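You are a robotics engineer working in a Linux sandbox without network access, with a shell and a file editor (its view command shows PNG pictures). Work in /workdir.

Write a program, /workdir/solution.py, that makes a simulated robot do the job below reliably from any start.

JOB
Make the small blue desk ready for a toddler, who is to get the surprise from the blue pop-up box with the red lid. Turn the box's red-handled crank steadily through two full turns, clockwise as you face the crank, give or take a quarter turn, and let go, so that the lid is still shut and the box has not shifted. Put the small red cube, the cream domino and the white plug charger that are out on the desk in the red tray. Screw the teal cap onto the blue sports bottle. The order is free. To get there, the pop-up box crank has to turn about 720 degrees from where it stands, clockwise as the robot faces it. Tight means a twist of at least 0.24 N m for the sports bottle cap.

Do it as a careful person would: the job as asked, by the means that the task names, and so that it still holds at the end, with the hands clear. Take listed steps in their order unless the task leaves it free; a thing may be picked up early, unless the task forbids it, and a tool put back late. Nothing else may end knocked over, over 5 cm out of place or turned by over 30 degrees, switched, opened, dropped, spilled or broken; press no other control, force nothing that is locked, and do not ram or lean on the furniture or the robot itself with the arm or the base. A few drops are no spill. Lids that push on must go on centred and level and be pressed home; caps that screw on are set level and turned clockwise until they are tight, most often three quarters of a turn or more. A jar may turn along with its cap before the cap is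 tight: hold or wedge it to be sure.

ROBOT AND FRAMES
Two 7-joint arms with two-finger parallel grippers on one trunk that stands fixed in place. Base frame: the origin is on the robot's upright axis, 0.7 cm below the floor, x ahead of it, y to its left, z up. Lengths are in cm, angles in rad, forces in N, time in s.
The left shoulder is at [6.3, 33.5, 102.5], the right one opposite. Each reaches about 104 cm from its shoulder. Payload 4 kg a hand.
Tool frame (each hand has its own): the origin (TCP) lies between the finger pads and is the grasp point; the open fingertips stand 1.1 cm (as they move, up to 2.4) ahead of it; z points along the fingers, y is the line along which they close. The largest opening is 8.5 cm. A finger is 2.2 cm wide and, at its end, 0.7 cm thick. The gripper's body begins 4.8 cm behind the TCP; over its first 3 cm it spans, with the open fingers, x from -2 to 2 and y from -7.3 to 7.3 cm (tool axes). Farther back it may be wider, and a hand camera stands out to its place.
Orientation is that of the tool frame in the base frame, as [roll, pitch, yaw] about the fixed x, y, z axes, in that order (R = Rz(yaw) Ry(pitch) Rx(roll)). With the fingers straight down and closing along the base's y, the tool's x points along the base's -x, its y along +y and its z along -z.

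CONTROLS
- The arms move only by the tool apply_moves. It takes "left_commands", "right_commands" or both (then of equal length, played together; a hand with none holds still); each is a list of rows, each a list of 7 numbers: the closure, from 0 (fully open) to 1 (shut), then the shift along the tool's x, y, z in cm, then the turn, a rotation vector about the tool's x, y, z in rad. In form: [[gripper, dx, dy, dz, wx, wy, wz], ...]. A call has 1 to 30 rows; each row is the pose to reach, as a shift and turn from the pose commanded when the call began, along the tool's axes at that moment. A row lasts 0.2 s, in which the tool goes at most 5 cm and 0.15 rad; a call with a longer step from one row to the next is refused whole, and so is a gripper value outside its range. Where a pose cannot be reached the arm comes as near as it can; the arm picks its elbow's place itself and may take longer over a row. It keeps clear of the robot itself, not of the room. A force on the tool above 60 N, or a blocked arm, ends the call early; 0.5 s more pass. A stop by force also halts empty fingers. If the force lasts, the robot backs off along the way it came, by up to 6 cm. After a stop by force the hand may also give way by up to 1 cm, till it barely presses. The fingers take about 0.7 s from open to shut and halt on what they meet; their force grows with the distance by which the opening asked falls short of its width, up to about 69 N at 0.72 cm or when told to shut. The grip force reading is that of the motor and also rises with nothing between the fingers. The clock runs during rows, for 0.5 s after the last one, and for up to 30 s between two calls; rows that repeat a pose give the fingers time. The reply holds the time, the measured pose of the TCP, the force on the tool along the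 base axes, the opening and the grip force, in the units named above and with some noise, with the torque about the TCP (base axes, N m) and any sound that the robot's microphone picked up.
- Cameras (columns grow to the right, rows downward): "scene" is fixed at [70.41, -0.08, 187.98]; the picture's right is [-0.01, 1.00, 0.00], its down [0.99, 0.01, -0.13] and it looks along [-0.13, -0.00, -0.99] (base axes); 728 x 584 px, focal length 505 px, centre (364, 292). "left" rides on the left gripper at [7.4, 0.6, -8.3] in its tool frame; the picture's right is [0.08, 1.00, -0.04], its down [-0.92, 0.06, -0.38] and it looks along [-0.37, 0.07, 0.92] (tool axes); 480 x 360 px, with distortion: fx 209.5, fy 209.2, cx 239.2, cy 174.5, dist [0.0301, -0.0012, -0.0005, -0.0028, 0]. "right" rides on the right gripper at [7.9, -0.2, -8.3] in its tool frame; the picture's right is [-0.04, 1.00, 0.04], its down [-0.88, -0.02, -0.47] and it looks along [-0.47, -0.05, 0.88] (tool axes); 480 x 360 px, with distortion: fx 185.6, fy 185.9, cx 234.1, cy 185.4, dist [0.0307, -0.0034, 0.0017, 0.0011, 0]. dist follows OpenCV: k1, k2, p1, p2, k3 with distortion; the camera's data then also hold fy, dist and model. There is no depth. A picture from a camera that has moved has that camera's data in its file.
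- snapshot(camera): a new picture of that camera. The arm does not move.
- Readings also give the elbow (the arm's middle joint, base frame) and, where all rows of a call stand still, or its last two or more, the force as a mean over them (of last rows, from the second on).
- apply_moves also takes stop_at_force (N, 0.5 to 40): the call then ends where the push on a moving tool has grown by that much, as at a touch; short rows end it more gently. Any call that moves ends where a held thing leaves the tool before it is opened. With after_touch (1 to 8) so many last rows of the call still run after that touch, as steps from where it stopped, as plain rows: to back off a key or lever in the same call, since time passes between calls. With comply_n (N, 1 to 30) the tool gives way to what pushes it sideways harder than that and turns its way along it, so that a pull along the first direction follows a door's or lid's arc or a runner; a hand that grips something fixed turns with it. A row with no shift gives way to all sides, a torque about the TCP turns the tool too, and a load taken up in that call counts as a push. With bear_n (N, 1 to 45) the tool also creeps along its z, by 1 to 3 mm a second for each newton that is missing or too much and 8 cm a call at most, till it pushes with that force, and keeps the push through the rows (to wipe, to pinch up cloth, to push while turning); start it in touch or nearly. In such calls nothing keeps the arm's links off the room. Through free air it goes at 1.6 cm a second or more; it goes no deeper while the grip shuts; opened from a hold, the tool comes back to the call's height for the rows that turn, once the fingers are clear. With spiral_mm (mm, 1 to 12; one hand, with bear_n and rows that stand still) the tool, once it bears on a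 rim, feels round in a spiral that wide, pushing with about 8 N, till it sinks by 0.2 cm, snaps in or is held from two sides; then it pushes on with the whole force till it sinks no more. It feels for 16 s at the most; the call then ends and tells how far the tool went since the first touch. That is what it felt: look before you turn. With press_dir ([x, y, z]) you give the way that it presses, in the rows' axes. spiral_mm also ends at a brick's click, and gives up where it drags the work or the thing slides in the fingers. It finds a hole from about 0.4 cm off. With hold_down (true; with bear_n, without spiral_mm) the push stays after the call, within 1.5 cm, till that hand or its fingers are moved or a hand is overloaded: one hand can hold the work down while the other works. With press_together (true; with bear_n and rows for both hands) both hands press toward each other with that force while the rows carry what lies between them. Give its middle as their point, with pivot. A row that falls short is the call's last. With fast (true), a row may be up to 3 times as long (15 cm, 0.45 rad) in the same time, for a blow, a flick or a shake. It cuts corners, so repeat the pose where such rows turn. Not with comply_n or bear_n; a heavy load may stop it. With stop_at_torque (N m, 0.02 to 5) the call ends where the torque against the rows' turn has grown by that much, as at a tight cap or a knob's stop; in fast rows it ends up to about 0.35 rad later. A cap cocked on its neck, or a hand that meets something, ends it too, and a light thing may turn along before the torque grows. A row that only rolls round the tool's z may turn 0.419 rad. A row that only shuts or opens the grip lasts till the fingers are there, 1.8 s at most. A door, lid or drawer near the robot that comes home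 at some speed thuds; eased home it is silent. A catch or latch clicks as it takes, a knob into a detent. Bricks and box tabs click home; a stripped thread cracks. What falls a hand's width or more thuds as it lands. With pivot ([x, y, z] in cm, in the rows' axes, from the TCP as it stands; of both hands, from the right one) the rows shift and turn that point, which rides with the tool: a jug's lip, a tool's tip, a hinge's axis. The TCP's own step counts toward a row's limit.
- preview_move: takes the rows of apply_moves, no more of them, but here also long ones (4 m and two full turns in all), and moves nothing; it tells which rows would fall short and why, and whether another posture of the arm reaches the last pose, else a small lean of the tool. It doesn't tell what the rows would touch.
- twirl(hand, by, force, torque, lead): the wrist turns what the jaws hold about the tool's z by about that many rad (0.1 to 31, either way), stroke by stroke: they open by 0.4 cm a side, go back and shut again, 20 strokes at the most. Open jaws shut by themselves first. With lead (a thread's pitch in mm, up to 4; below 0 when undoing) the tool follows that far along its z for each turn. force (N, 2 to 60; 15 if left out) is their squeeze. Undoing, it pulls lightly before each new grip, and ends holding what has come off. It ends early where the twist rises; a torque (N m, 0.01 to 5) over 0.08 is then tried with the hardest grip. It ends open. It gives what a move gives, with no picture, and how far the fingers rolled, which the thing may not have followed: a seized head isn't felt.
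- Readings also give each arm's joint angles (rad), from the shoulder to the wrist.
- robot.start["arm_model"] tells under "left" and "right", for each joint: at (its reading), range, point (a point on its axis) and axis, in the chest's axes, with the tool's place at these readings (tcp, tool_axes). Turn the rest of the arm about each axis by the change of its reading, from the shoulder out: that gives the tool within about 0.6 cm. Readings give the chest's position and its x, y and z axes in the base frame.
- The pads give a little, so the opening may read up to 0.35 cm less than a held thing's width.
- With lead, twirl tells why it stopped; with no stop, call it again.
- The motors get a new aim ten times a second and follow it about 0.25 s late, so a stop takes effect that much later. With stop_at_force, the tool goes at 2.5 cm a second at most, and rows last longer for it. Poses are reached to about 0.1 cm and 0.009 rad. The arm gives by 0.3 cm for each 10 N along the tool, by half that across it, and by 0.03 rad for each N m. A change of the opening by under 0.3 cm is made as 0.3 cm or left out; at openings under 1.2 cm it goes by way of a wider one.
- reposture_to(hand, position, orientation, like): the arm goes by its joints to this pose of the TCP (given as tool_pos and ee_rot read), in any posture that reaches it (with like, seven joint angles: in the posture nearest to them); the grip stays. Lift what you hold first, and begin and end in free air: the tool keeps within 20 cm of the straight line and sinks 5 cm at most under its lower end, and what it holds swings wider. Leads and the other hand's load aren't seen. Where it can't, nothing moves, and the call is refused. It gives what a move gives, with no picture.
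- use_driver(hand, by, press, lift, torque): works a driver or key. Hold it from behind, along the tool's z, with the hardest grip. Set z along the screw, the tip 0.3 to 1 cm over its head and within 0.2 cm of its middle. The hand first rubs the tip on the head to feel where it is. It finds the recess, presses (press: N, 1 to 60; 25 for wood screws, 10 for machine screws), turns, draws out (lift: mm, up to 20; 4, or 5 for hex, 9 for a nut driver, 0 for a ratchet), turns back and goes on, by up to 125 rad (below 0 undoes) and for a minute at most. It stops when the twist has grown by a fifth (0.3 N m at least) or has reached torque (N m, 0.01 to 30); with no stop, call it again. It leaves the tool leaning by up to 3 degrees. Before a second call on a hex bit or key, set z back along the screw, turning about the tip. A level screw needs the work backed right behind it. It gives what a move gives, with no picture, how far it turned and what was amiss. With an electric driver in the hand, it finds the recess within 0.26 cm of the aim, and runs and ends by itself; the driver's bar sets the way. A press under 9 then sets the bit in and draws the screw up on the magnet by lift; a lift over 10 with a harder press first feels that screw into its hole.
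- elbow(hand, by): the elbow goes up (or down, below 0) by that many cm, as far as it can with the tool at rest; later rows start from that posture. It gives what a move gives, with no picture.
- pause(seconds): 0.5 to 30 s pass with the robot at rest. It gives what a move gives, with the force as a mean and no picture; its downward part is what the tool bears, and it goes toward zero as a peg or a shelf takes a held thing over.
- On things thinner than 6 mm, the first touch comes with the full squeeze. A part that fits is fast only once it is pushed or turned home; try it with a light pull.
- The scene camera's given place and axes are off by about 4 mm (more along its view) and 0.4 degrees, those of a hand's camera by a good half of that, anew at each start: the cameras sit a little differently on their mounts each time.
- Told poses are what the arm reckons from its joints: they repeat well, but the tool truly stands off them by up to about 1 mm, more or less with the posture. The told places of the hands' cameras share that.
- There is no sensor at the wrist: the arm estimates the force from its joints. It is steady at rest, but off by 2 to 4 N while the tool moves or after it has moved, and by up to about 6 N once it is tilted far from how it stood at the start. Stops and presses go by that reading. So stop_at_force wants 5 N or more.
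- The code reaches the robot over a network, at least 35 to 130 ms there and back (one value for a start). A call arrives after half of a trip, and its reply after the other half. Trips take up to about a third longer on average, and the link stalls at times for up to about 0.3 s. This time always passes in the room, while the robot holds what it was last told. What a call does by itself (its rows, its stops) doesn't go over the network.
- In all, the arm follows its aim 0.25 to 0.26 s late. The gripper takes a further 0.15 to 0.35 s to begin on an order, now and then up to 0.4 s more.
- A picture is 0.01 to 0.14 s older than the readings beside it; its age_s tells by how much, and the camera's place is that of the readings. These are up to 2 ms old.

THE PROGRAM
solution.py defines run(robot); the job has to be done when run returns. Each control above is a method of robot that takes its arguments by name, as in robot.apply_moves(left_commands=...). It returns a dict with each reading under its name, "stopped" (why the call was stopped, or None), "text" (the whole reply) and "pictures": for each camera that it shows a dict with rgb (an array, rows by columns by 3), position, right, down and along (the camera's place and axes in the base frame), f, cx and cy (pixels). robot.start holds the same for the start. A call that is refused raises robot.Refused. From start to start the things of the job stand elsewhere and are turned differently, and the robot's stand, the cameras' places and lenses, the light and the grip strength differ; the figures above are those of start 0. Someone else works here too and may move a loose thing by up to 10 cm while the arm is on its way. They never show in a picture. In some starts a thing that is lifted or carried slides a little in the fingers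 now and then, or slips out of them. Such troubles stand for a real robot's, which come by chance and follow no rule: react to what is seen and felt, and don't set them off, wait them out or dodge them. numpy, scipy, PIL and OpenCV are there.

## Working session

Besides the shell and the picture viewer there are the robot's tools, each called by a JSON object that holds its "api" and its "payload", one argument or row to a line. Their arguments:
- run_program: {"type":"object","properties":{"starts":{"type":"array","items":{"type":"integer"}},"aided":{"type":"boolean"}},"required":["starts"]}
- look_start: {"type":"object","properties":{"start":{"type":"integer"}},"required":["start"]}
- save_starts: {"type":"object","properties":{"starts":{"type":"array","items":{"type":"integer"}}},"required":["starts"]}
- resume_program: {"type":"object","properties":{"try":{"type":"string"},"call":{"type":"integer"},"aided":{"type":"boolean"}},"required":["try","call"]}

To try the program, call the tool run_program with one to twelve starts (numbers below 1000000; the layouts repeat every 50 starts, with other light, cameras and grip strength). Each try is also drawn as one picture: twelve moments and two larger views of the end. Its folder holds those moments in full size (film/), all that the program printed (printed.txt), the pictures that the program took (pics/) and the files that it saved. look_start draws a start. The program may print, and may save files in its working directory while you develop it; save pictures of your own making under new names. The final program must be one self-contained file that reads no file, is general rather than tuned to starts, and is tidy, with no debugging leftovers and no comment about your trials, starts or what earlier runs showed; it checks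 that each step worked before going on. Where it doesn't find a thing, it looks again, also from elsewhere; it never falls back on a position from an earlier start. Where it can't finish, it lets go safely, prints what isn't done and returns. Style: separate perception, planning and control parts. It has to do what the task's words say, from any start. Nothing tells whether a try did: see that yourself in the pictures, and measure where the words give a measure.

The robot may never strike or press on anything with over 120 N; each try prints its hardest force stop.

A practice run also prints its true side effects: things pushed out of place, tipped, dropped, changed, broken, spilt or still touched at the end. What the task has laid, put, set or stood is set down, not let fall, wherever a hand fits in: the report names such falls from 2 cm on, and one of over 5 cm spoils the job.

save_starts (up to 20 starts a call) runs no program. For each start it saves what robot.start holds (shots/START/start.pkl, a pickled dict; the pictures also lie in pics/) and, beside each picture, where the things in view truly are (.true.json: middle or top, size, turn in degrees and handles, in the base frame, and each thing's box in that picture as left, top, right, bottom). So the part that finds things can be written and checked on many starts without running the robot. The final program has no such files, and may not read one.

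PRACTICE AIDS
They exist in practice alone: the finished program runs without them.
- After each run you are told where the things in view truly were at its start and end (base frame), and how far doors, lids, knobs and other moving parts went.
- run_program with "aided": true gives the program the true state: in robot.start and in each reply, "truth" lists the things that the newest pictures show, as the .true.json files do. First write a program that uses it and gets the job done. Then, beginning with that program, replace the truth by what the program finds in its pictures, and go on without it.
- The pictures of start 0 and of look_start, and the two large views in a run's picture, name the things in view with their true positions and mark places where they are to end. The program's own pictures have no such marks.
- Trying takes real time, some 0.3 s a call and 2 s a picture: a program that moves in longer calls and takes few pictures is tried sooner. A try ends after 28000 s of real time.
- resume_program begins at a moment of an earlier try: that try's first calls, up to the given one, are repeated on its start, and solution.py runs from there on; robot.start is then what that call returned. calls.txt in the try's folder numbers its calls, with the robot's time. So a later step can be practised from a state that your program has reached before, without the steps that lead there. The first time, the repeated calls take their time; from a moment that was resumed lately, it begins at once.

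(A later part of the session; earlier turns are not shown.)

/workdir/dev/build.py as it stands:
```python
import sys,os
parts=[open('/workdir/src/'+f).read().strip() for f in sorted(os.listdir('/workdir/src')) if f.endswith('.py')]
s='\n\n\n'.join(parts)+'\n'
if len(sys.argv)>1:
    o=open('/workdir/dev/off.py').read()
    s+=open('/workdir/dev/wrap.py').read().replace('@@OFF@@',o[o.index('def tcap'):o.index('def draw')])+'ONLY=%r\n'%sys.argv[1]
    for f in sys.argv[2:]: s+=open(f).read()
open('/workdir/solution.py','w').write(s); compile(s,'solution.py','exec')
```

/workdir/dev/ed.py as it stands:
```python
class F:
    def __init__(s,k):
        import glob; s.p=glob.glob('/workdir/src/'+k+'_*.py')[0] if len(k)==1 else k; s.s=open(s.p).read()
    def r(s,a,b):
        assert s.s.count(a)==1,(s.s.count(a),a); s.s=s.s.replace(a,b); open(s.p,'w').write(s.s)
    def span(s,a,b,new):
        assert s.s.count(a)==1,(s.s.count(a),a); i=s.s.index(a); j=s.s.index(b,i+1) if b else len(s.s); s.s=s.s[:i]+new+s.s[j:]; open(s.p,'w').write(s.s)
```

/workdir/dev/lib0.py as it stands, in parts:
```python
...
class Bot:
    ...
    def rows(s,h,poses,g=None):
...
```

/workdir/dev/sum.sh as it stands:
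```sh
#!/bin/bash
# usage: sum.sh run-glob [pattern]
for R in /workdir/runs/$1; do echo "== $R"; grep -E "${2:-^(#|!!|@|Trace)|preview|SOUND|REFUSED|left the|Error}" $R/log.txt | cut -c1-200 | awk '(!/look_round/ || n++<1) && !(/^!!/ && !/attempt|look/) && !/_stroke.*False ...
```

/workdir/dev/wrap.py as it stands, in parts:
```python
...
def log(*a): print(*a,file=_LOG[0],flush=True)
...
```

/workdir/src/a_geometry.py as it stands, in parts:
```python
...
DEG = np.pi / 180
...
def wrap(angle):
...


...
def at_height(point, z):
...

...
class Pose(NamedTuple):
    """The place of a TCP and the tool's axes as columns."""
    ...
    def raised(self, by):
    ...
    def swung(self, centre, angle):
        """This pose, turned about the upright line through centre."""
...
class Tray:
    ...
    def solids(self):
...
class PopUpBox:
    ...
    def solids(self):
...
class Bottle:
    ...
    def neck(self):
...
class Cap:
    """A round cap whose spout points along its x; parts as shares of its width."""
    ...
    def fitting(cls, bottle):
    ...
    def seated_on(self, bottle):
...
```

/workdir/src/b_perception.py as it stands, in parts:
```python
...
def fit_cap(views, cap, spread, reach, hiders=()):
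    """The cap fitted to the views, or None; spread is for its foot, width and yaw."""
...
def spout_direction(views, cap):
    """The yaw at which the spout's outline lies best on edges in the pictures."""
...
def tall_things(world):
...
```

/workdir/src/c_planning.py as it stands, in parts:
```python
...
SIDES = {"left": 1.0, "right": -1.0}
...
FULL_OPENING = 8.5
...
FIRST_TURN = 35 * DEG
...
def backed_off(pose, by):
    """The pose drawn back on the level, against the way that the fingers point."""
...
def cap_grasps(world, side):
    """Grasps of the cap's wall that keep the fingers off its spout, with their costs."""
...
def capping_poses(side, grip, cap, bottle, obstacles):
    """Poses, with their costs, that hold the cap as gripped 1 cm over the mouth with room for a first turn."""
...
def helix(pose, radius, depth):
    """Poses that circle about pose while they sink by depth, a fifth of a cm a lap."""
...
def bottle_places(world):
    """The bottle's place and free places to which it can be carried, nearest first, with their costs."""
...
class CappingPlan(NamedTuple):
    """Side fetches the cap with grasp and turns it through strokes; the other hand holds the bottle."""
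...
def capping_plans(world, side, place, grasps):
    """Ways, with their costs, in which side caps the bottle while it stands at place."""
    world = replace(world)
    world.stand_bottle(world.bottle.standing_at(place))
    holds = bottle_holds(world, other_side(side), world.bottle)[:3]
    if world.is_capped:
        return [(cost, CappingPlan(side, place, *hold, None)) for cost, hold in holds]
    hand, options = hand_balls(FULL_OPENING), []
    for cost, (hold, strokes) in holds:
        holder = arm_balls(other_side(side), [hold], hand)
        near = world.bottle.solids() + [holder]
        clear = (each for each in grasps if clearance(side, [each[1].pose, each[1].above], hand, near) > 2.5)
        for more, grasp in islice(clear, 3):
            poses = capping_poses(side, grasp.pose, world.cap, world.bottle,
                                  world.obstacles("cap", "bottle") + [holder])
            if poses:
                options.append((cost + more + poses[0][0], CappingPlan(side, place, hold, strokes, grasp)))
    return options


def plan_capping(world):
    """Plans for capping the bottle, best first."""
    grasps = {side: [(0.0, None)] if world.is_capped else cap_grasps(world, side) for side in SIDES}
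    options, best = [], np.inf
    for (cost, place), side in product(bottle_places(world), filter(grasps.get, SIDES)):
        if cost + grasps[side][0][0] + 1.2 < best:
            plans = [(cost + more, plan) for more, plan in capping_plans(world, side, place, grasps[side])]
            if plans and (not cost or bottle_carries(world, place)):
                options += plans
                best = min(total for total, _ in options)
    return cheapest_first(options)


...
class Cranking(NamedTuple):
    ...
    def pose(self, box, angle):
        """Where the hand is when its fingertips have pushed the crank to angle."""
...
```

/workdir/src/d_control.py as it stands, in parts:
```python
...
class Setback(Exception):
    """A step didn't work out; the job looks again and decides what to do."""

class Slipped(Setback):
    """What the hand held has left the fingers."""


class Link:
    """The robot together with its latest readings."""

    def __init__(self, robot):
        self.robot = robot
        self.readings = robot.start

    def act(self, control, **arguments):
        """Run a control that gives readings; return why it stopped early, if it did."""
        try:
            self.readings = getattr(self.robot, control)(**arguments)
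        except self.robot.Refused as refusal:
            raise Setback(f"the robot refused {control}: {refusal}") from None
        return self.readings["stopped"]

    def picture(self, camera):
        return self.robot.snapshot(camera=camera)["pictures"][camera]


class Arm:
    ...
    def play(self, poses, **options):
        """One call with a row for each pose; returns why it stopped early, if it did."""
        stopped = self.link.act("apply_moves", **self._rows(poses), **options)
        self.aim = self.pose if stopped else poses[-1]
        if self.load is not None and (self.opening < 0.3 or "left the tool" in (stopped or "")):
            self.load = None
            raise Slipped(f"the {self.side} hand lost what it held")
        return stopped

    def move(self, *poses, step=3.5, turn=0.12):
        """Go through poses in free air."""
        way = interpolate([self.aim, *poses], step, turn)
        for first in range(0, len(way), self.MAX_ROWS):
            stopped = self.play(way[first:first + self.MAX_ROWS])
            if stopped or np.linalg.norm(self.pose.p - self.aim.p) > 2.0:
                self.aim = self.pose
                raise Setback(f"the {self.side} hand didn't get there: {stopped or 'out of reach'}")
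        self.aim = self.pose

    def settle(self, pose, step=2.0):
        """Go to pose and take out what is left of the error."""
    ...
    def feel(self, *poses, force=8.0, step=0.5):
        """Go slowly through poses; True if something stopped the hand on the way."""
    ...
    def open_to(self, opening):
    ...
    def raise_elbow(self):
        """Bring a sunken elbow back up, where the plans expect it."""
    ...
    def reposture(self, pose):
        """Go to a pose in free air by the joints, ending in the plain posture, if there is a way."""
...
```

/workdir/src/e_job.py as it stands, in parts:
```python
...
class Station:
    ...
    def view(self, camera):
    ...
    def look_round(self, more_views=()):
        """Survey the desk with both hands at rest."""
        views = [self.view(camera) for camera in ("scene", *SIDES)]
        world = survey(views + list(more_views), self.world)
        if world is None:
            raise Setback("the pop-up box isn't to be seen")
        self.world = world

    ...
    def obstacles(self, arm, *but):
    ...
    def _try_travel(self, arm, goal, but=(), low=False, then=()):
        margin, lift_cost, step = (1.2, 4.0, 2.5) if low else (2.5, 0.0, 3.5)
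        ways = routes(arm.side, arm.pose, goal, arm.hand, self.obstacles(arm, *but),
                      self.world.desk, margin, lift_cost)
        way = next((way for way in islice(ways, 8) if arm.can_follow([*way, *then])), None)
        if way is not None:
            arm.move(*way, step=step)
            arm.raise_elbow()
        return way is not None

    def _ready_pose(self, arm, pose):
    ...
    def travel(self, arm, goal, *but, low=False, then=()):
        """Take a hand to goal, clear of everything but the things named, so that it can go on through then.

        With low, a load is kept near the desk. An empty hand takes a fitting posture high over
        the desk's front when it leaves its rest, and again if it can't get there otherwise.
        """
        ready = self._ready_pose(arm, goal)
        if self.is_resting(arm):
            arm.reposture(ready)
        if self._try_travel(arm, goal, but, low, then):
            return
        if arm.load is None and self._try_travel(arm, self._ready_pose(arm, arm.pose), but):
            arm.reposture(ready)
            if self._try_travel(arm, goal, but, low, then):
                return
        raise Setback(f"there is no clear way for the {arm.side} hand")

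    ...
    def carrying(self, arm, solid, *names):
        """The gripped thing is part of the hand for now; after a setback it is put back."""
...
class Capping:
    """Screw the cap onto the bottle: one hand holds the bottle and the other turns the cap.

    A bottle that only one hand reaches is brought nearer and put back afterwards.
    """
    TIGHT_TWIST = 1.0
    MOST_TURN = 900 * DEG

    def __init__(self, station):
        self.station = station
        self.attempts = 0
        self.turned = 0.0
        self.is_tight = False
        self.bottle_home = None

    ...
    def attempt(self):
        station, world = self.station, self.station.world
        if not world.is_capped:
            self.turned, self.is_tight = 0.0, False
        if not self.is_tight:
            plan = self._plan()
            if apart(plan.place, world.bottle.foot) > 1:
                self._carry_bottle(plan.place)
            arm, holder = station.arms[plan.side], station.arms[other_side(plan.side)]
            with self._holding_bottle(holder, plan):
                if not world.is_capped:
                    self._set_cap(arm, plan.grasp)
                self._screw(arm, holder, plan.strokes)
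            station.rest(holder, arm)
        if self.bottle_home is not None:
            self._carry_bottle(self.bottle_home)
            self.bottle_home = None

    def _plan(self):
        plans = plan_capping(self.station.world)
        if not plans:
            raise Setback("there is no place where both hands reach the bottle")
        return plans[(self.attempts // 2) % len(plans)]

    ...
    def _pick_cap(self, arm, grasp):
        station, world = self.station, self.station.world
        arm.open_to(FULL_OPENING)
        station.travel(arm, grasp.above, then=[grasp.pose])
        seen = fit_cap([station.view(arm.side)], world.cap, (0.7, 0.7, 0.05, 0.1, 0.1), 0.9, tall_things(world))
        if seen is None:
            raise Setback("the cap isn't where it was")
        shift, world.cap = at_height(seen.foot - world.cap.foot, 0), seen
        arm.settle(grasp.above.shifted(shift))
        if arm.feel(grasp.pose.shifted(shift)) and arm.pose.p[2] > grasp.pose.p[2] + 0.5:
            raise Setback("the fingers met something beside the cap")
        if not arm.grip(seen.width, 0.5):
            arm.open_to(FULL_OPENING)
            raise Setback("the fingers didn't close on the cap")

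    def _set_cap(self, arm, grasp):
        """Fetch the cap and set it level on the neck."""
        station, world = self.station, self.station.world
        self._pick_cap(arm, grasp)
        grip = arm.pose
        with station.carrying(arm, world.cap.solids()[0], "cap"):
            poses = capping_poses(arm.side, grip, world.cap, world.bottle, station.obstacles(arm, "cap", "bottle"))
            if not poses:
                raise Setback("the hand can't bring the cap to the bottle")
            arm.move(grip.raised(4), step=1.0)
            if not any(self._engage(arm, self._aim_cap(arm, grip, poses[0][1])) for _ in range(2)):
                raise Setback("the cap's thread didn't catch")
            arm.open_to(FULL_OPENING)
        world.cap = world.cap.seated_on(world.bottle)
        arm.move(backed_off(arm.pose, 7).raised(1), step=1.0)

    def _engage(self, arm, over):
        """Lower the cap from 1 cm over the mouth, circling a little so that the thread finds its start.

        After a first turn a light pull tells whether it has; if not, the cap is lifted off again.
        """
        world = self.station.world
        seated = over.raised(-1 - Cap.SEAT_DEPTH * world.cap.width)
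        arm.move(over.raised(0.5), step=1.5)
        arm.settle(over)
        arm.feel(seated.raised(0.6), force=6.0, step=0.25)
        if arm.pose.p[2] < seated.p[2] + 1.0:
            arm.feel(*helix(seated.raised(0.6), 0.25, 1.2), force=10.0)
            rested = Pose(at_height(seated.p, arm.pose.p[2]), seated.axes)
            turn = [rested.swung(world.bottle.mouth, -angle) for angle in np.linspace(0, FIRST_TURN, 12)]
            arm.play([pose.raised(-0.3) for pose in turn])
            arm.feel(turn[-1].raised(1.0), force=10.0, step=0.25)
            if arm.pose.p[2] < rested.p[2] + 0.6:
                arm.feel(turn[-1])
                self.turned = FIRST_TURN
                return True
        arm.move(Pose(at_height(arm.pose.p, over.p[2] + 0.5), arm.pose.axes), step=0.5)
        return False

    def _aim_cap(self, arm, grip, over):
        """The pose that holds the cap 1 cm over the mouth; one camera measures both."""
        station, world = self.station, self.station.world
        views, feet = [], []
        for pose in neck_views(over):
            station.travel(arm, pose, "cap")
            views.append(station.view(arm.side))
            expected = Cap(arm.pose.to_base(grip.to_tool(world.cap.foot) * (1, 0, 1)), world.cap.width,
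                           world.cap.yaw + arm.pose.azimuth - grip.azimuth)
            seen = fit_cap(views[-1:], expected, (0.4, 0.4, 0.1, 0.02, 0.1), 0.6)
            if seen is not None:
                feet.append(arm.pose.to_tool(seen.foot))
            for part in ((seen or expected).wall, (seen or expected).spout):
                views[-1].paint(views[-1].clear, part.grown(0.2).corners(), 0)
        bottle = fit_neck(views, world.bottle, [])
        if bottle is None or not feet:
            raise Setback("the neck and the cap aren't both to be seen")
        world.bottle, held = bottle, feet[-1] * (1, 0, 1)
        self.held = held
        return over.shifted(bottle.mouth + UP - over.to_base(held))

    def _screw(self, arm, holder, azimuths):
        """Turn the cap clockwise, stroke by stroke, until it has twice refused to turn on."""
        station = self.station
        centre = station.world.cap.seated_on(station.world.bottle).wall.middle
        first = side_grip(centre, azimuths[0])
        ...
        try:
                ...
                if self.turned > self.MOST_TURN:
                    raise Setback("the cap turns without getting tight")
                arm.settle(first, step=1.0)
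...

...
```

{"api": "run_program", "payload": {
  "starts": [0,1,8],
  "aided": true
}}

```text
start 0: the program ran to its end; ended at 303 s after 173 calls; force stops 0; side effects: none; picture: runs/019_start0/film.png
truly, at the start (base frame, cm): pop-up box crank middle [50.6, -0.9, 86.8], turned to 0.0 degrees (shut 0.0, open 360.0); cube block middle [69.3, 8.8, 78.2], turned -135.0 degrees; domino tray middle [59.9, 28.9, 77.9], turned -28.0 degrees; domino middle [67.8, 36.6, 77.0], turned 175.0 degrees; domino tray top [59.9, 28.9, 77.0], turned -28.0 degrees; plug charger middle [57.6, 41.5, 77.9], turned -42.0 degrees; sports bottle middle [82.4, -19.0, 90.2], turned -172.0 degrees; pop-up box lid middle [60.2, -0.7, 90.7], turned to 0.5 degrees (shut 0.0, open 115.0); pop-up box middle [60.2, -0.9, 83.5], turned 180.0 degrees; sports bottle cap middle [57.0, -22.4, 79.4], turned -90.0 degrees
truly, at the end (base frame, cm): pop-up box crank middle [50.6, -0.9, 86.8], turned to 0.0 degrees (shut 0.0, open 360.0); cube block middle [69.3, 8.8, 78.2], turned -135.0 degrees; domino tray middle [59.9, 28.9, 77.9], turned -28.0 degrees; domino middle [67.8, 36.6, 77.0], turned 175.0 degrees; domino tray top [59.9, 28.9, 77.0], turned -28.0 degrees; plug charger middle [57.6, 41.5, 77.9], turned -42.0 degrees; sports bottle middle [82.6, -19.0, 90.2], turned -173.0 degrees; pop-up box lid middle [60.2, -0.7, 90.7], turned to 0.1 degrees (shut 0.0, open 115.0)
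truly, parts that move: pop-up box crank turns from 0 (shut) to 360 (open) degrees: 0 at the start, 0 to 0 on the way, 0 at the end; pop-up box lid turns from 0 (shut) to 115 (open) degrees: 0.5 at the start, 0.1 to 0.5 on the way, 0.1 at the end; small desk drawer slides from 0 (shut) to 318 (open) mm: 0 at the start, 0 to 0 on the way, 0 at the end
Setback in screwing the cap onto the bottle: the left hand didn't get there: out of reach.
Not done: putting the domino in the tray; putting the charger in the tray; putting the cube in the tray; turning the crank twice (it has turned 0 degrees).

start 1: the program ran to its end; ended at 297 s after 159 calls; force stops 0; side effects: none; picture: runs/019_start1/film.png
truly, at the start (base frame, cm): pop-up box crank middle [52.3, 17.8, 75.9], turned to 0.0 degrees (shut 0.0, open 360.0); cube block middle [81.6, 26.9, 68.3], turned 119.0 degrees; domino tray middle [64.8, 34.7, 68.0], turned -152.0 degrees; domino middle [60.0, 55.8, 67.2], turned 143.0 degrees; domino tray top [64.8, 34.7, 67.2], turned -152.0 degrees; plug charger middle [52.8, 52.9, 68.0], turned -26.0 degrees; sports bottle middle [85.1, 4.9, 78.9], turned 47.0 degrees; pop-up box lid middle [60.7, 18.6, 79.4], turned to 0.5 degrees (shut 0.0, open 115.0); sports bottle cap middle [59.3, -0.7, 69.4], turned -86.0 degrees; pop-up box middle [60.7, 18.4, 73.0], turned -176.0 degrees
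truly, at the end (base frame, cm): pop-up box crank middle [52.3, 17.8, 75.9], turned to 0.0 degrees (shut 0.0, open 360.0); cube block middle [81.6, 26.9, 68.3], turned 119.0 degrees; domino tray middle [64.8, 34.7, 68.0], turned -152.0 degrees; domino middle [60.0, 55.8, 67.2], turned 143.0 degrees; domino tray top [64.8, 34.7, 67.2], turned -152.0 degrees; plug charger middle [52.8, 52.9, 68.0], turned -26.0 degrees; sports bottle middle [85.2, 4.7, 78.9], turned 46.0 degrees
truly, parts that move: pop-up box crank turns from 0 (shut) to 360 (open) degrees: 0 at the start, 0 to 0 on the way, 0 at the end; pop-up box lid turns from 0 (shut) to 115 (open) degrees: 0.5 at the start, 0 to 0.5 on the way, 0 at the end; small desk drawer slides from 0 (shut) to 281 (open) mm: 0 at the start, 0 to 0 on the way, 0 at the end; pop-up box frog slides from 0 (shut) to 94 (open) mm: 1 at the start, 1 to 1 on the way, 1 at the end
Not done: putting the domino in the tray; putting the charger in the tray; putting the cube in the tray; turning the crank twice (it has turned 0 degrees).

start 8: the program ran to its end; ended at 301 s after 162 calls; force stops 0; side effects: none; picture: runs/019_start8/film.png
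truly, at the start (base frame, cm): pop-up box crank middle [48.9, -19.7, 86.9], turned to 0.0 degrees (shut 0.0, open 360.0); cube block middle [61.8, -3.6, 78.2], turned 5.0 degrees; domino tray middle [78.2, -8.7, 77.9], turned 151.0 degrees; domino middle [66.3, 18.1, 77.0], turned -115.0 degrees; domino tray top [78.2, -8.7, 77.0], turned 151.0 degrees; plug charger middle [58.2, 18.7, 77.9], turned 104.0 degrees; sports bottle middle [87.5, -45.0, 90.3], turned -44.0 degrees; pop-up box lid middle [58.6, -19.4, 90.9], turned to 0.5 degrees (shut 0.0, open 115.0); pop-up box middle [58.6, -19.6, 83.5], turned -179.0 degrees
truly, at the end (base frame, cm): pop-up box crank middle [48.9, -19.7, 86.9], turned to 0.0 degrees (shut 0.0, open 360.0); cube block middle [61.8, -3.6, 78.2], turned 5.0 degrees; domino tray middle [78.2, -8.7, 77.9], turned 151.0 degrees; domino middle [66.3, 18.1, 77.0], turned -115.0 degrees; domino tray top [78.2, -8.7, 77.0], turned 151.0 degrees; plug charger middle [58.2, 18.7, 77.9], turned 104.0 degrees; sports bottle middle [87.4, -45.0, 90.3], turned -46.0 degrees; pop-up box lid middle [58.5, -19.4, 90.8], turned to 0.0 degrees (shut 0.0, open 115.0); pop-up box middle [58.6, -19.6, 83.5], turned -179.0 degrees
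truly, parts that move: pop-up box crank turns from 0 (shut) to 360 (open) degrees: 0 at the start, 0 to 0 on the way, 0 at the end; pop-up box lid turns from 0 (shut) to 115 (open) degrees: 0.5 at the start, 0 to 0.5 on the way, 0 at the end; small desk drawer slides from 0 (shut) to 321 (open) mm: 0 at the start, 0 to 0 on the way, 0 at the end
Not done: putting the domino in the tray; putting the charger in the tray; putting the cube in the tray; turning the crank twice (it has turned 0 degrees).
```

```bash
cd /workdir && dev/sum.sh '019*' | grep -v look_round
```

```text
== /workdir/runs/019_start0
# 11 _reach_round_bottle bot 0.8 0.2 0.5 az 22 tilt 86
# 20 _pick_cap cap -0.0 -0.1 -1 az -37 tilt 60
!! 31 attempt the left hand didn't get there: out of reach
# 48 _reach_round_bottle bot 0.8 0.2 0.5 az 22 tilt 86
# 56 _pick_cap cap 0.0 -0.1 -1 az -27 tilt 60
# 63 _aim_cap bot 0.4 -0.0 -0.4 held [-1.77 -0.    1.53] true [-1.53  0.04  1.15] miss [ 0.24  0.01 -0.01] tilt 0
# 73 _engage True cap [82.5, -19.3, 105.0] y-109.0 t0 z102.1 bot [82.6, -19.0, 90.2] y-172.0 t0 z76.6
# 152 _stroke 5 True rel 187 cap [82.8, -19.0, 104.7] y14.0 t0 z101.8 bot [82.6, -19.0, 90.2] y-173.0 t0 z76.6
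# 160 _stroke 10 True rel 187 cap [82.7, -18.9, 104.7] y12.0 t0 z101.8 bot [82.5, -19.0, 90.2] y-175.0 t0 z76.6
== /workdir/runs/019_start1
# 11 _reach_round_bottle bot 0.2 -0.1 -0.4 az -19 tilt 80
@ 16 sports bottle moved [0.1 0.2 0. ] tilt 0
# 20 _carry_bottle cap [59.3, -0.7, 69.4] y-86.0 t0 z66.9 bot [82.4, 7.8, 78.9] y47.0 t0 z66.9
# 27 _reach_round_bottle bot 0.5 0.4 0.2 az 52 tilt 86
# 35 _pick_cap cap -0.2 -0.0 0 az -62 tilt 24
# 42 _aim_cap bot -0.1 -0.1 -0.4 held [-0.76 -0.    2.62] true [-0.62 -0.06  2.27] miss [-0.09 -0.05 -0.01] tilt 0
# 49 _engage True cap [82.6, 7.6, 92.0] y-67.0 t0 z89.4 bot [82.6, 7.8, 78.9] y46.0 t0 z66.9
# 124 _stroke 40 True rel 12 cap [82.8, 8.0, 91.7] y55.0 t0 z89.2 bot [82.6, 7.8, 78.9] y43.0 t0 z66.9
# 131 _stroke 5 True rel 13 cap [82.7, 7.9, 91.7] y57.0 t0 z89.2 bot [82.6, 7.7, 78.9] y44.0 t0 z66.9
# 147 _reach_round_bottle bot 0.1 0.0 -0.4 az -18 tilt 80
# 156 _carry_bottle cap [85.3, 4.9, 91.7] y58.0 t0 z89.2 bot [85.2, 4.7, 78.9] y46.0 t0 z66.9
== /workdir/runs/019_start8
# 11 _reach_round_bottle bot 0.2 -0.1 -0.3 az -8 tilt 80
# 20 _carry_bottle cap [55.6, -41.3, 79.5] y-89.0 t0 z76.6 bot [78.6, -23.0, 90.3] y-44.0 t0 z76.6
# 26 _reach_round_bottle bot 0.0 0.2 -0.3 az -61 tilt 86
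# 34 _pick_cap cap -0.1 -0.1 0 az -38 tilt 24
# 42 _aim_cap bot -0.2 -0.1 -0.2 held [-0.68 -0.    2.58] true [-0.74 -0.07  2.42] miss [-0.3  -0.04 -0.05] tilt 0
# 49 _engage True cap [78.6, -23.3, 105.3] y-68.0 t0 z102.4 bot [78.6, -23.1, 90.4] y-45.0 t0 z76.7
# 128 _stroke 10 True rel 103 cap [78.6, -22.8, 104.9] y57.0 t0 z102.0 bot [78.5, -23.0, 90.3] y-46.0 t0 z76.6
# 133 _stroke 5 True rel 102 cap [78.6, -22.7, 104.9] y56.0 t0 z102.0 bot [78.5, -23.0, 90.3] y-46.0 t0 z76.6
# 150 _reach_round_bottle bot 0.3 -0.2 -0.2 az -1 tilt 80
@ 155 sports bottle cap moved [-0.2  0.1 -0.1] tilt 0
# 159 _carry_bottle cap [87.6, -44.7, 104.9] y57.0 t0 z102.0 bot [87.4, -45.0, 90.3] y-46.0 t0 z76.6
```

```bash
cd /workdir && grep -E "^ +(2[1-9]|3[0-9]|6[3-9]|7[0-9]|14[4-9]|15[0-9]) " runs/019_start0/log.txt | cut -c1-210;  grep -E "^ +(4[3-9]|5[0-1]) " runs/019_start8/log.txt | cut -c1-210; ls runs/019_start8/film; grep -n "def camera_offset" -A32 src/b_perception.py
```

```text
    21 L move<_set_cap t 45.3 [56.79, -21.76, 82.47] F [-2.7, 0.4, -1.5] Tz -0.21 0.33 w 6.97 67.3  
    23 L move<_try_travel<travel<_aim_cap t 50.5 [51.55, -19.14, 90.94] F [-2.8, 0.6, 0.0] Tz -0.15 0.24 w 6.97 67.0 J 1.7 1.0 1.0 1.9 -2.9 0.3 2.0 E 125 
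    24 L move<put_back<carrying<__exit__ t 51.4 [51.54, -19.21, 92.89] F [-2.6, 1.0, 0.7] Tz -0.24 0.28 w 6.97 66.9  
    26 L move<_try_travel<travel<put_back t 53.7 [56.81, -21.77, 80.45] F [-2.8, 1.2, 3.1] Tz -0.13 0.37 w 6.97 67.4 J 1.5 1.3 1.0 1.7 -2.8 0.6 1.9 E 113 
    27 L raise_elbow<_try_travel<travel<put_back<carr t 55.5 [56.89, -21.8, 80.53] F [-3.7, 0.7, 2.3] Tz -0.16 0.42 w 6.97 67.1 J 1.4 1.1 0.7 1.7 -3.0 0.6 2.3 E 119 
    28 L feel<put_back<carrying t 57.1 [56.73, -21.8, 78.5] F [-3.4, -0.1, 3.4] Tz -0.11 0.64 w 6.97 67.1  
    29 L open_to<put_back<carrying<__exit__ t 58.3 [56.73, -21.8, 78.5] F [-3.5, 0.0, 3.2] Tz -0.12 0.64 w 8.53 0.1  
    30 R open_to<_holding_bottle<__exit__ t 59.4 [83.17, -18.77, 90.86] F [0.9, 0.7, -1.3] Tz -0.15 0.65 w 8.53 0.0  
    31 R move<_holding_bottle<__exit__ t 62.0 [74.8, -22.31, 90.83] F [0.3, 2.3, -2.3] Tz -0.32 0.63 w 8.53 0.0  
    32 L move<rest t 63.6 [51.91, -18.14, 78.51] F [-2.3, -0.1, 0.8] Tz -0.31 0.36 w 8.53 0.1  
    34 L move<_try_travel<rest t 68.2 [62.14, 17.02, 118.19] F [-2.9, 1.3, 1.6] Tz -0.27 0.25 w 8.53 0.1 J 0.8 0.2 1.0 1.8 -1.3 0.8 1.5 E 143 
    35 L reposture<rest<run t 72.7 [37.98, 31.3, 116.98] F [-0.6, 0.4, 1.3] Tz -0.28 0.26 w 8.53 0.1 J -0.7 -0.4 0.0 2.2 -0.9 1.1 1.4 E 140 
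    37 R move<_try_travel<rest t 75.3 [61.92, -13.09, 118.36] F [0.6, 1.7, -1.6] Tz -0.14 0.3 w 8.53 0.1 J 0.3 0.2 -0.0 2.2 0.1 -0.8 -0.1 E 143 
    38 R reposture<rest<run t 81.5 [37.99, -28.63, 117.0] F [0.2, 0.9, -1.3] Tz -0.27 0.29 w 8.53 0.1 J -0.6 -0.5 -0.0 2.2 -0.9 1.1 1.4 E 140 
    39 snap scene view<look_round
    63 snap left view<_aim_cap<_set_cap
    64 L move<_engage t 131.8 [82.45, -19.06, 107.36] F [-3.2, -0.1, 1.7] Tz -0.19 0.45 w 7.13 67.6  
    65 L move<settle<_engage t 133.5 [82.52, -18.81, 106.56] F [-2.2, 0.2, 1.9] Tz -0.17 0.19 w 7.13 67.4  
    66 L move<settle<_engage t 135.0 [82.61, -18.78, 106.73] F [-3.8, 0.5, 1.0] Tz -0.15 0.33 w 7.13 67.5  
    67 L move<settle<_engage t 135.8 [82.49, -18.95, 106.72] F [-3.4, 0.3, -0.6] Tz -0.12 0.18 w 7.13 67.2  
    68 L feel<_engage t 138.2 [82.55, -18.87, 104.5] F [-2.9, 0.3, 0.8] Tz -0.14 0.21 w 7.13 67.0  
    69 L feel<_engage t 144.7 [82.31, -18.95, 104.09] F [-2.5, 0.3, 3.2] Tz -0.39 0.11 w 7.13 67.0  
    70 L feel<_engage t 149.1 [82.35, -18.94, 104.09] F [-6.0, -0.6, 7.6] Tz -0.28 0.25 w 7.13 66.8  
    71 L _engage<_set_cap t 154.0 [82.49, -18.73, 103.98] F [-5.8, 1.7, 5.6] Tz -0.2 0.46 w 7.13 67.0  
    72 L feel<_engage t 155.8 [82.57, -18.74, 104.09] F [-3.6, -0.2, -5.5] Tz -0.15 0.31 w 7.13 66.8  
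    73 L feel<_engage t 156.8 [82.52, -18.66, 103.95] F [-4.6, 0.2, -1.6] Tz -0.19 0.4 w 7.13 67.5  
    74 L open_to<_set_cap t 158.1 [82.61, -18.62, 103.89] F [-2.6, 2.3, 1.9] Tz -0.1 0.44 w 8.53 0.1  
    75 L move<_set_cap t 160.2 [77.89, -13.27, 104.63] F [-2.5, 0.0, 1.0] Tz -0.05 0.52 w 8.53 0.1  
    77 L move<_try_travel<travel<_screw t 163.2 [76.24, -17.33, 103.14] F [-2.8, 1.2, 0.2] Tz -0.05 0.19 w 8.53 0.0 J 0.3 1.5 -1.5 1.3 -0.3 -1.3 1.6 E 107 
    78 L raise_elbow<_try_travel<travel<_screw t 166.6 [76.21, -17.31, 103.09] F [-2.5, 0.2, 1.1] Tz -0.05 0.32 w 8.53 0.0 J 0.7 0.9 -0.1 1.3 -0.9 -0.8 0.8 E 127 
    79 L move<settle<_screw t 168.5 [82.93, -18.94, 103.12] F [-4.2, 0.2, 0.3] Tz -0.02 0.42 w 8.53 0.1  
    144 L _stroke<_screw t 255.0 [82.87, -19.12, 103.07] F [-4.3, 0.5, 4.3] Tz -0.39 0.5 w 7.07 67.7  
    145 L _stroke<_screw t 256.2 [82.86, -19.03, 103.03] F [-7.9, -0.2, 8.5] Tz -0.76 1.0 w 7.07 67.7  
    146 L open_to<_screw t 257.3 [82.97, -18.97, 102.97] F [-3.1, 3.6, 3.0] Tz -0.36 0.24 w 8.53 0.0  
    147 L move<settle<_screw t 259.4 [83.0, -18.95, 103.08] F [-2.7, 2.2, 1.1] Tz -0.33 0.09 w 8.53 0.1  
    148 L move<settle<_screw t 260.2 [82.88, -19.04, 103.23] F [-2.1, 2.2, 0.7] Tz -0.36 0.08 w 8.53 0.1  
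    149 L move<settle<_screw t 260.9 [82.88, -19.0, 103.12] F [-2.4, 2.4, 1.3] Tz -0.36 0.06 w 8.53 0.0  
    150 L grip<_screw t 262.9 [82.88, -19.03, 103.11] F [-4.1, 2.4, 0.8] Tz -0.27 0.08 w 7.05 66.6  
    151 L _stroke<_screw t 264.0 [82.79, -18.94, 103.1] F [-6.5, -1.4, 5.4] Tz -2.12 2.29 w 7.05 67.5  
    152 L _stroke<_screw t 265.0 [82.88, -18.99, 103.12] F [-6.0, -0.3, 5.1] Tz -1.15 1.37 w 7.05 67.5  
    153 L open_to<_screw t 266.5 [82.88, -18.94, 103.08] F [-3.2, 0.8, 0.7] Tz -0.34 0.19 w 8.53 0.1  
    154 L move<settle<_screw t 267.4 [82.99, -19.06, 103.06] F [-1.6, 0.7, 0.6] Tz -0.33 0.25 w 8.53 0.1  
    155 L move<settle<_screw t 268.2 [82.95, -18.94, 103.24] F [-2.6, 0.6, 0.7] Tz -0.31 0.23 w 8.53 0.0  
    156 L move<settle<_screw t 269.0 [82.96, -19.02, 103.11] F [-3.3, 0.6, 1.3] Tz -0.3 0.49 w 8.53 0.1  
    157 L grip<_screw t 271.0 [82.87, -19.06, 103.14] F [-3.9, 1.8, 1.3] Tz -0.26 0.23 w 6.99 68.3  
    158 L _stroke<_screw t 272.2 [82.84, -18.91, 103.14] F [-6.6, 2.6, 4.7] Tz -1.21 1.09 w 7.05 68.4  
    159 L _stroke<_screw t 273.4 [82.82, -18.88, 103.18] F [-4.2, -6.2, 2.5] Tz -2.81 3.1 w 7.05 68.2  
    43 R move<_engage t 100.9 [78.09, -23.29, 107.97] F [0.6, 1.4, -0.9] Tz -0.15 0.68 w 7.04 35.6  
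    44 R move<settle<_engage t 101.8 [77.95, -23.22, 107.59] F [0.0, 1.6, -0.5] Tz -0.22 0.68 w 7.04 35.3  
    45 R feel<_engage t 104.2 [77.96, -23.26, 105.46] F [-0.4, 0.9, 0.0] Tz -0.1 0.67 w 7.04 35.4  
    46 R feel<_engage t 108.8 [78.17, -23.11, 104.93] F [0.1, 0.4, -1.1] Tz -0.17 0.6 w 7.04 35.6  STOP in row 19 (right hand): F by as mu
    47 R _engage<_set_cap t 111.8 [78.06, -22.91, 104.75] F [4.5, -0.9, -1.3] Tz -0.24 0.85 w 7.04 34.9  
    48 R feel<_engage t 113.6 [78.06, -22.96, 105.43] F [5.0, -0.4, -8.6] Tz -0.31 0.72 w 7.04 35.2  
    49 R feel<_engage t 114.6 [78.1, -22.93, 104.85] F [4.3, -1.6, -3.7] Tz -0.04 0.82 w 7.04 35.4  
    50 R open_to<_set_cap t 115.9 [77.97, -22.86, 105.01] F [1.6, -1.2, -1.9] Tz -0.04 0.8 w 8.53 0.0  
    51 R move<_set_cap t 118.1 [71.17, -20.73, 106.12] F [-0.1, -2.1, 2.1] Tz -0.11 0.71 w 8.53 0.0  
00_0s.png
01_26s.png
02_46s.png
03_70s.png
04_95s.png
05_115s.png
06_144s.png
07_171s.png
08_200s.png
09_236s.png
10_278s.png
11_301s.png
127:def camera_offset(view, pose):
128-    """How far a hand's camera sits from its told place, in tool axes.
129-
130-    It is read off the light sides of the two finger pads while the hand is wide open.
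131-    """
132-    (inner, outer), root = (4.31, 4.85), -2.66
133-    edges = []
134-    for side in (-1, 1):
135-        edges += [(side * inner, z, side, 0) for z in np.linspace(root + 0.3, 0.5, 10)]
136-        edges += [(side * outer, z, -side, 0) for z in np.linspace(root + 0.3, -0.8, 10)]
137-        edges += [(side * y, root, 0, 1) for y in np.linspace(inner + 0.1, outer - 0.1, 10)]
138-    points = np.array([(1.1, y, z) for y, z, _, _ in edges])
139-    inward = 0.08 * np.array([(0, y, z) for _, _, y, z in edges])
140-    best = np.zeros(3)
141-    for step, count in ((0.1, 8), (0.02, 5)):
142-        offsets = best + step * np.array(list(product(range(-count, count + 1), repeat=3)))
143-        light, dark = (view.sample(view.shade("white"), view.project(pose.to_base(each - offsets[:, None])))
144-                       for each in (points + inward, points - inward))
145-        best = offsets[(light - dark).sum(axis=1).argmax()]
146-    return best
147-
148-
149-# --- Tools: patches of colour on a level, and outline fitting -----------------
150-
151-def level_grid(area, z, cell=CELL):
152-    """Points at height z that cover a solid's outline."""
153-    u, v = (np.arange(-side / 2, side / 2, cell) for side in area.size[:2])
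154-    own = np.stack(np.meshgrid(u, v, [z - area.foot[2]], indexing="ij"), axis=-1)[:, :, 0]
155-    return area.to_base(own)
156-
157-
158-def coloured(views, colour, points, hiders=()):
159-    """Which points have that colour in every view that sees them, and how many views do."""
```

```bash
cd /workdir && sed -n 427,623p src/b_perception.py
```

```text
                scores[index] += np.abs((across * view.sample(view.clear, lines)).mean(axis=1)).max()
    return yaws[scores.argmax()]


def tall_things(world):
    things = [world.box, world.bottle, world.cap if world.is_capped else None]
    return [solid.grown(0.4) for thing in things if thing is not None for solid in thing.solids()]


def find_cap(views, world, area):
    """The cap where it stands within an area of the desk, or None; it is the greenest wide patch."""
    width = Cap.WIDTH_PER_BOTTLE * world.bottle.height if world.bottle else 0.5 * world.box.edge
    grid, hiders = level_grid(area, world.level + 0.3 * width), tall_things(world)
    teal = np.min([np.where(view.sees(grid, hiders), view.sample(view.mask("teal"), view.project(grid)), np.inf)
                   for view in views], axis=0)
    teal[np.isinf(teal) | (world.desk.flat_distance(grid) > 2)] = 0
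    teal = ndimage.grey_opening(ndimage.grey_closing(teal, 5), int(0.4 * width / CELL))
    for size, patch in patches(teal > max(0.55 * teal.max(), 0.08), grid, 0.25 * width ** 2):
        if size < 2 * width ** 2:
            cap = Cap(at_height(patch.foot, world.level), width, 0.0)
            for reach in (1.0, 0.4):
                cap = cap and fit_cap(views, replace(cap, yaw=spout_direction(views, cap)),
                                      (1, 1, 0.1, 0.1, 0.05), reach, hiders)
            if cap is not None:
                return cap
    return None


# --- The tray and the small things -------------------------------------------

def fit_tray(views, world, outer, reach, size_spread):
    def make(v):
        return Solid(at_height(v, world.level), tuple(v[3:]), v[2])

    def model(v):
        rim = make(v)
        rounded = [circle((u * (v[3] / 2 - 1.2), w * (v[4] / 2 - 1.2), z), radius, count=12)
                   for u, w in product((-1, 1), (-1, 1))
                   for z, radius in ((0.3, 0.8), (v[5] - 0.2, 1.2))]
        return [rim.to_base(np.vstack(rounded))]

    values, support, _ = fit_outline(views, "red", model, [*outer.foot[:2], outer.yaw, *outer.size],
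                                     (1.5, 1.5, 0.15, 2 * size_spread, size_spread, 0.1), reach, tall_things(world))
    return Tray(make(values)) if support > 0.55 else None


def find_tray(views, world):
    grid = level_grid(world.desk.grown(7), world.level + 1.5)
    red = coloured(views, "red", grid, tall_things(world))[0]
    for _, patch in patches(red, grid, 50)[:1]:
        length = 1.35 * world.box.edge
        return fit_tray(views, world, replace(patch, size=(length, 0.555 * length, 0.14 * length)), 1.5, 0.5)
    return None


def overlap(views, colour, body, hiders):
    """How well the picture of a block covers just the pixels of that colour around it."""
    both = either = 0
    for view in views:
        if view.sees(body.skin(), hiders).mean() > 0.6:
            mask = view.mask(colour) > 0
            inside, near = (view.silhouette(each.corners()) & (view.clear > 0) for each in (body, body.grown(0.8)))
            both += (mask & inside).sum()
            either += ((mask & near) | inside).sum()
    return both / max(either, 1)


def fit_block(views, colour, body, hiders, size_spread):
    """The block fitted to the views and how good the fit is, from 0 to 1."""
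    def make(v):
        return Solid(at_height(v, body.foot[2]), tuple(np.multiply(body.size, v[3])), v[2])

    values, support, _ = fit_outline(views, colour, lambda v: [make(v).rounded_corners(0.15 * min(body.size))],
                                     [*body.foot[:2], body.yaw, 1.0], (1, 1, 0.4, size_spread), 0.7, hiders)
    return make(values), support * overlap(views, colour, make(values), hiders)


def pin_evidence(views, body, pins):
    """How much brighter the desk is where a plug's two pins would be than between and beside them."""
    length, width, height = body.size
    evidence = []
    for view in views:
        own = [[(length / 2 + out * pins, across * width, height / 2) for out in (0.5, 0.65, 0.8)]
               for across in np.linspace(-0.6, 0.6, 25)]
        line = view.sample(view.shade("white"), view.project(body.to_base(own))).mean(axis=1)
        evidence.append(min(line[3:12].max(), line[13:22].max()) - max(line[9:16].min(), min(line[0], line[-1])))
    return max(evidence)


def fit_item(views, world, name, patch):
    """A small thing of that name fitted to a patch, on whichever face it lies, with a score."""
    length, width, height = np.multiply(ITEM_SHAPES[name], world.box.edge)
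    faces = [((length, width, height), 1.0)]
    if name != "cube":
        faces += [((length, height, width), 0.9), ((width, height, length), 0.85)]
    colour, hiders, fits = ITEM_COLOURS[name], tall_things(world), []
    for size, likelihood in faces:
        for turn in np.arange(0, 90 if name == "cube" else 180, 30) * DEG:
            body, score = fit_block(views, colour, Solid(patch.foot, size, patch.yaw + turn), hiders, 0.03)
            if name == "charger" and size[0] == length:
                pins = PIN_LENGTH * world.box.edge
                for each in (body, replace(body, yaw=body.yaw + np.pi)):
                    bonus = np.clip(pin_evidence(views, each, pins), 0, 0.3)
                    fits.append((likelihood * score * (1 + bonus), Item(name, each, pins)))
            else:
                fits.append((likelihood * score, Item(name, body)))
        if max(score for score, _ in fits) > 0.75:
            break
    return max(fits, key=lambda each: each[0])


def find_items(views, world, area, names):
    """The named small things within an area of the desk, by their colours."""
    fits = []
    for colour in {ITEM_COLOURS[name] for name in names}:
        grid = level_grid(area, world.level + (1.4 if colour == "red" else 0.7))
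        mask = coloured(views, colour, grid, tall_things(world) + [each.grown(0.3) for each in world.clutter[:1]])[0]
        mask &= world.desk.flat_distance(grid) < 1.5
        if colour == "red" and world.tray is not None:
            mask &= coloured(views, colour, grid, tall_things(world) + [world.tray.outer.grown(0.35)])[0]
        for size, patch in patches(mask, grid, 2.0)[:8]:
            if size > 60 or world.desk.flat_distance(patch.foot) > 0:
                continue
            in_tray = world.tray is not None and world.tray.inner.flat_distance(patch.foot) < 0
            patch.foot[2] = world.level + Tray.FLOOR * in_tray
            fits += [fit_item(views, world, name, patch) for name in names if ITEM_COLOURS[name] == colour]
    items = {}
    for score, item in sorted(fits, key=lambda each: -each[0]):
        is_taken = any(apart(item.body.foot, each.body.foot) < 1.8 for each in items.values())
        if score > 0.3 and item.name not in items and not is_taken:
            items[item.name] = item
    return items


def find_cube_in_tray(views, world):
    """Red on red, the cube shows as a light square with shade all round it."""
    edge, inner = ITEM_SHAPES["cube"][0] * world.box.edge, world.tray.inner
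    tops = level_grid(inner.grown(-0.45 * edge), inner.foot[2] + edge).reshape(-1, 1, 1, 3)
    best = (0.05, None)
    for yaw in np.arange(0, 90, 10) * DEG:
        outwards = np.array([heading(yaw + quarter * np.pi / 2) for quarter in range(4)])[:, None]
        rims = tops + edge * (outwards / 2 + np.linspace(-0.35, 0.35, 5)[:, None] * np.roll(outwards, 1, axis=0))
        contrast = weight = 0.0
        for view in views:
            inside, outside = (view.sample(view.rgb[..., 0], view.project(rims + by * outwards)) + 10
                               for by in (-0.35, 0.35))
            seen = view.sees(rims, tall_things(world)) * view.focal[0] / np.linalg.norm(view.eye - inner.foot)
            is_red = view.sample(view.mask("red"), view.project(rims - 0.35 * outwards))
            contrast = contrast + (seen * (np.clip(np.log(inside / outside), -0.3, 0.3) + is_red - 1)).sum(axis=2)
            weight = weight + seen.sum(axis=2)
        scores = (contrast / (weight + 1)).min(axis=1)
        if scores.max() > best[0]:
            best = (scores.max(), Item("cube", Solid(tops[scores.argmax(), 0, 0] - UP * edge, (edge,) * 3, yaw)))
    return best[1]


def follow_item(views, world, item):
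    """The item measured anew where it is expected, or None if it isn't there."""
    body, score = fit_block(views, ITEM_COLOURS[item.name], item.body, tall_things(world), 0.03)
    return replace(item, body=body) if score > 0.3 else None


def find_router(views, world):
    """The large white thing on the desk and the room that its aerials take at its back."""
    grid = level_grid(world.desk, world.level + 2.5, 0.5)
    for _, patch in patches(coloured(views, "white", grid, tall_things(world))[0], grid, 70)[:1]:
        body = Solid(at_height(patch.foot, world.level), (*patch.size[:2], 0.33 * world.box.edge), patch.yaw)
        own = world.desk.to_own(body.corners())
        back = world.desk.to_base((own[:, 0].max() + 1, own[:, 1].mean(), world.level))
        return [body, Solid(back, (4, np.ptp(own[:, 1]), 1.45 * world.box.edge), world.desk.yaw)]
    return []


def survey(views, known=None):
    """All things on the desk from views all round, the scene's first; None without the box.

    The desk and the bottle's height are taken over from what is known.
    """
    box = find_box(views)
    if box is None:
        return None
    world = World(known.desk if known else find_desk(views, box), box)
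    for view in views:
        view.desk_outline = world.outline()
    world.bottle = find_bottle(views, world, known.bottle.height if known and known.bottle else None)
    if world.bottle is None or is_mouth_bare(views, world.bottle):
        world.cap = find_cap(views, world, world.desk.grown(1))
    else:
        world.cap = Cap.fitting(world.bottle)
    world.clutter = find_router(views, world)
    world.tray = find_tray(views, world)
    world.items = find_items(views, world, world.desk.grown(2), ITEM_NAMES)
    if "cube" not in world.items and world.tray is not None:
        cube = find_cube_in_tray(views, world)
        if cube is not None:
            world.items["cube"] = cube
    return world
```

```bash
cd /workdir && python3 - <<'E'
exec(open('/workdir/dev/ed.py').read())
b=F('b')
b.r("        world.cap = Cap.fitting(world.bottle)\n","        cap = Cap.fitting(world.bottle)\n        world.cap = replace(cap, yaw=spout_direction(views, cap))\n")
c=F('c')
c.r("    if world.is_capped:\n        return [(cost, CappingPlan(side, place, *hold, None))","    if grasps[0][1] is None:\n        return [(cost, CappingPlan(side, place, *hold, None))")
c.r("near = world.bottle.solids() + [holder]","near = [holder] if world.is_capped else world.bottle.solids() + [holder]")
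c.r("hand, near) > 2.5)","hand, near) > 1.5)")
c.span("def plan_capping(","        if cost + grasps",'''def plan_capping(world, is_engaged):
    """Plans for capping the bottle, best first; a bottle on which the cap lies loose stays where it is."""
    grasps = {side: [(0.0, None)] if is_engaged else cap_grasps(world, side) for side in SIDES}
    places = islice(bottle_places(world), 1 if world.is_capped and not is_engaged else None)
    options, best = [], np.inf
    for (cost, place), side in product(places, filter(grasps.get, SIDES)):
''')
e=F('e')
e.r("MOST_TURN = 900 * DEG","MOST_TURN = 720 * DEG")
e.r("        self.is_tight = False\n        self.bottle_home","        self.is_engaged = self.is_tight = False\n        self.bottle_home")
e.r("self.turned, self.is_tight = 0.0, False","self.is_engaged = self.is_tight = False")
e.r("                if not world.is_capped:\n                    self._set_cap","                if not self.is_engaged:\n                    self._set_cap")
e.r("plan_capping(self.station.world)","plan_capping(self.station.world, self.is_engaged)")
e.r("        seen = fit_cap([station.view(arm.side)], world.cap, (0.7, 0.7, 0.05, 0.1, 0.1), 0.9, tall_things(world))","        hiders = [] if world.is_capped else tall_things(world)\n        seen = fit_cap([station.view(arm.side)], world.cap, (0.7, 0.7, 0.05, 0.1, 0.1), 0.9, hiders)")
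e.span("    def _set_cap(","    def _aim_cap(",'''    def _set_cap(self, arm, grasp):
        """Fetch the cap and set it level on the neck."""
        station, world = self.station, self.station.world
        self._pick_cap(arm, grasp)
        grip = arm.pose
        with station.carrying(arm, world.cap.solids()[0], "cap"):
            if not (world.is_capped and self._resists_pull(arm)):
                arm.move(grip.raised(4), step=1.0)
                poses = capping_poses(arm.side, grip, world.cap, world.bottle,
                                      station.obstacles(arm, "cap", "bottle"))
                if not poses:
                    raise Setback("the hand can't bring the cap to the bottle")
                if not any(self._engage(arm, self._aim_cap(arm, grip, poses[0][1])) for _ in range(2)):
                    raise Setback("the cap's thread didn't catch")
            arm.open_to(FULL_OPENING)
        world.cap = world.cap.seated_on(world.bottle)
        self.is_engaged, self.turned = True, 0.0
        arm.move(backed_off(arm.pose, 7).raised(1), step=1.0)

    def _engage(self, arm, over):
        """Lower the cap from 1 cm over the mouth, circling a little so that the thread finds its start.

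        After a first turn a light pull tells whether it has; if not, the cap is lifted off again.
        """
        world = self.station.world
        seated = over.raised(-1 - Cap.SEAT_DEPTH * world.cap.width)
        arm.move(over.raised(0.5), step=1.5)
        arm.settle(over)
        arm.feel(seated.raised(0.6), force=6.0, step=0.25)
        if arm.pose.p[2] < seated.p[2] + 1.0:
            arm.feel(*helix(seated.raised(0.6), 0.25, 1.2), force=10.0)
            rested = Pose(at_height(seated.p, arm.pose.p[2]), seated.axes)
            turn = [rested.swung(world.bottle.mouth, -angle) for angle in np.linspace(0, FIRST_TURN, 12)]
            arm.play([pose.raised(-0.3) for pose in turn] + turn[-1:])
            if self._resists_pull(arm):
                return True
        arm.move(Pose(at_height(arm.pose.p, over.p[2] + 0.5), arm.pose.axes), step=0.5)
        return False

    @staticmethod
    def _resists_pull(arm):
        start = arm.aim
        arm.feel(start.raised(1.6), force=10.0, step=0.25)
        if arm.pose.p[2] > start.p[2] + 1.15:
            return False
        arm.move(start, step=0.25)
        return True

''')
e.r('''                    raise Setback("the cap turns without''','''                    self.is_engaged = False
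                    raise Setback("the cap turns without''')
e.r('''        if way is not None:
            arm.move(*way, step=step)
            arm.raise_elbow()
        return way is not None
''','''        if way is None:
            return False
        with suppress(OutOfReach):
            arm.move(*way, step=step)
        arm.raise_elbow()
        return np.linalg.norm(arm.pose.p - goal.p) < 2
''')
e.r('''            arm.reposture(ready)
            if self._try_travel(arm, goal, but, low, then):
                return
        raise Setback(f"there is no clear way for the {arm.side} hand")''','''            arm.reposture(ready)
        if not self._try_travel(arm, goal, but, low, then):
            raise Setback(f"there is no clear way for the {arm.side} hand")''')
d=F('d')
d.span("class Slipped","class Link",'''class OutOfReach(Setback):
    """The arm couldn't follow its rows."""


''')
d.r("raise Slipped(","raise Setback(")
d.r('''                raise Setback(f"the {self.side} hand didn't get there: {stopped or 'out of reach'}")''','''                if stopped:
                    raise Setback(f"the {self.side} hand was {stopped}")
                raise OutOfReach(f"the {self.side} hand fell short of its aim")''')
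w=F('/workdir/dev/wrap.py')
w.r("            return rep\n        return f","            if n!='preview_move' and 'short' in rep['text']: log('   ',_N[0],'SHORT',[l for l in rep['text'].split('\\n') if 'short' in l][0][:180])\n            return rep\n        return f")
E
sed -i 's/|SOUND|/|SOUND|SHORT|/' dev/sum.sh; python3 dev/build.py dhucw
```

```text
(no output)
```

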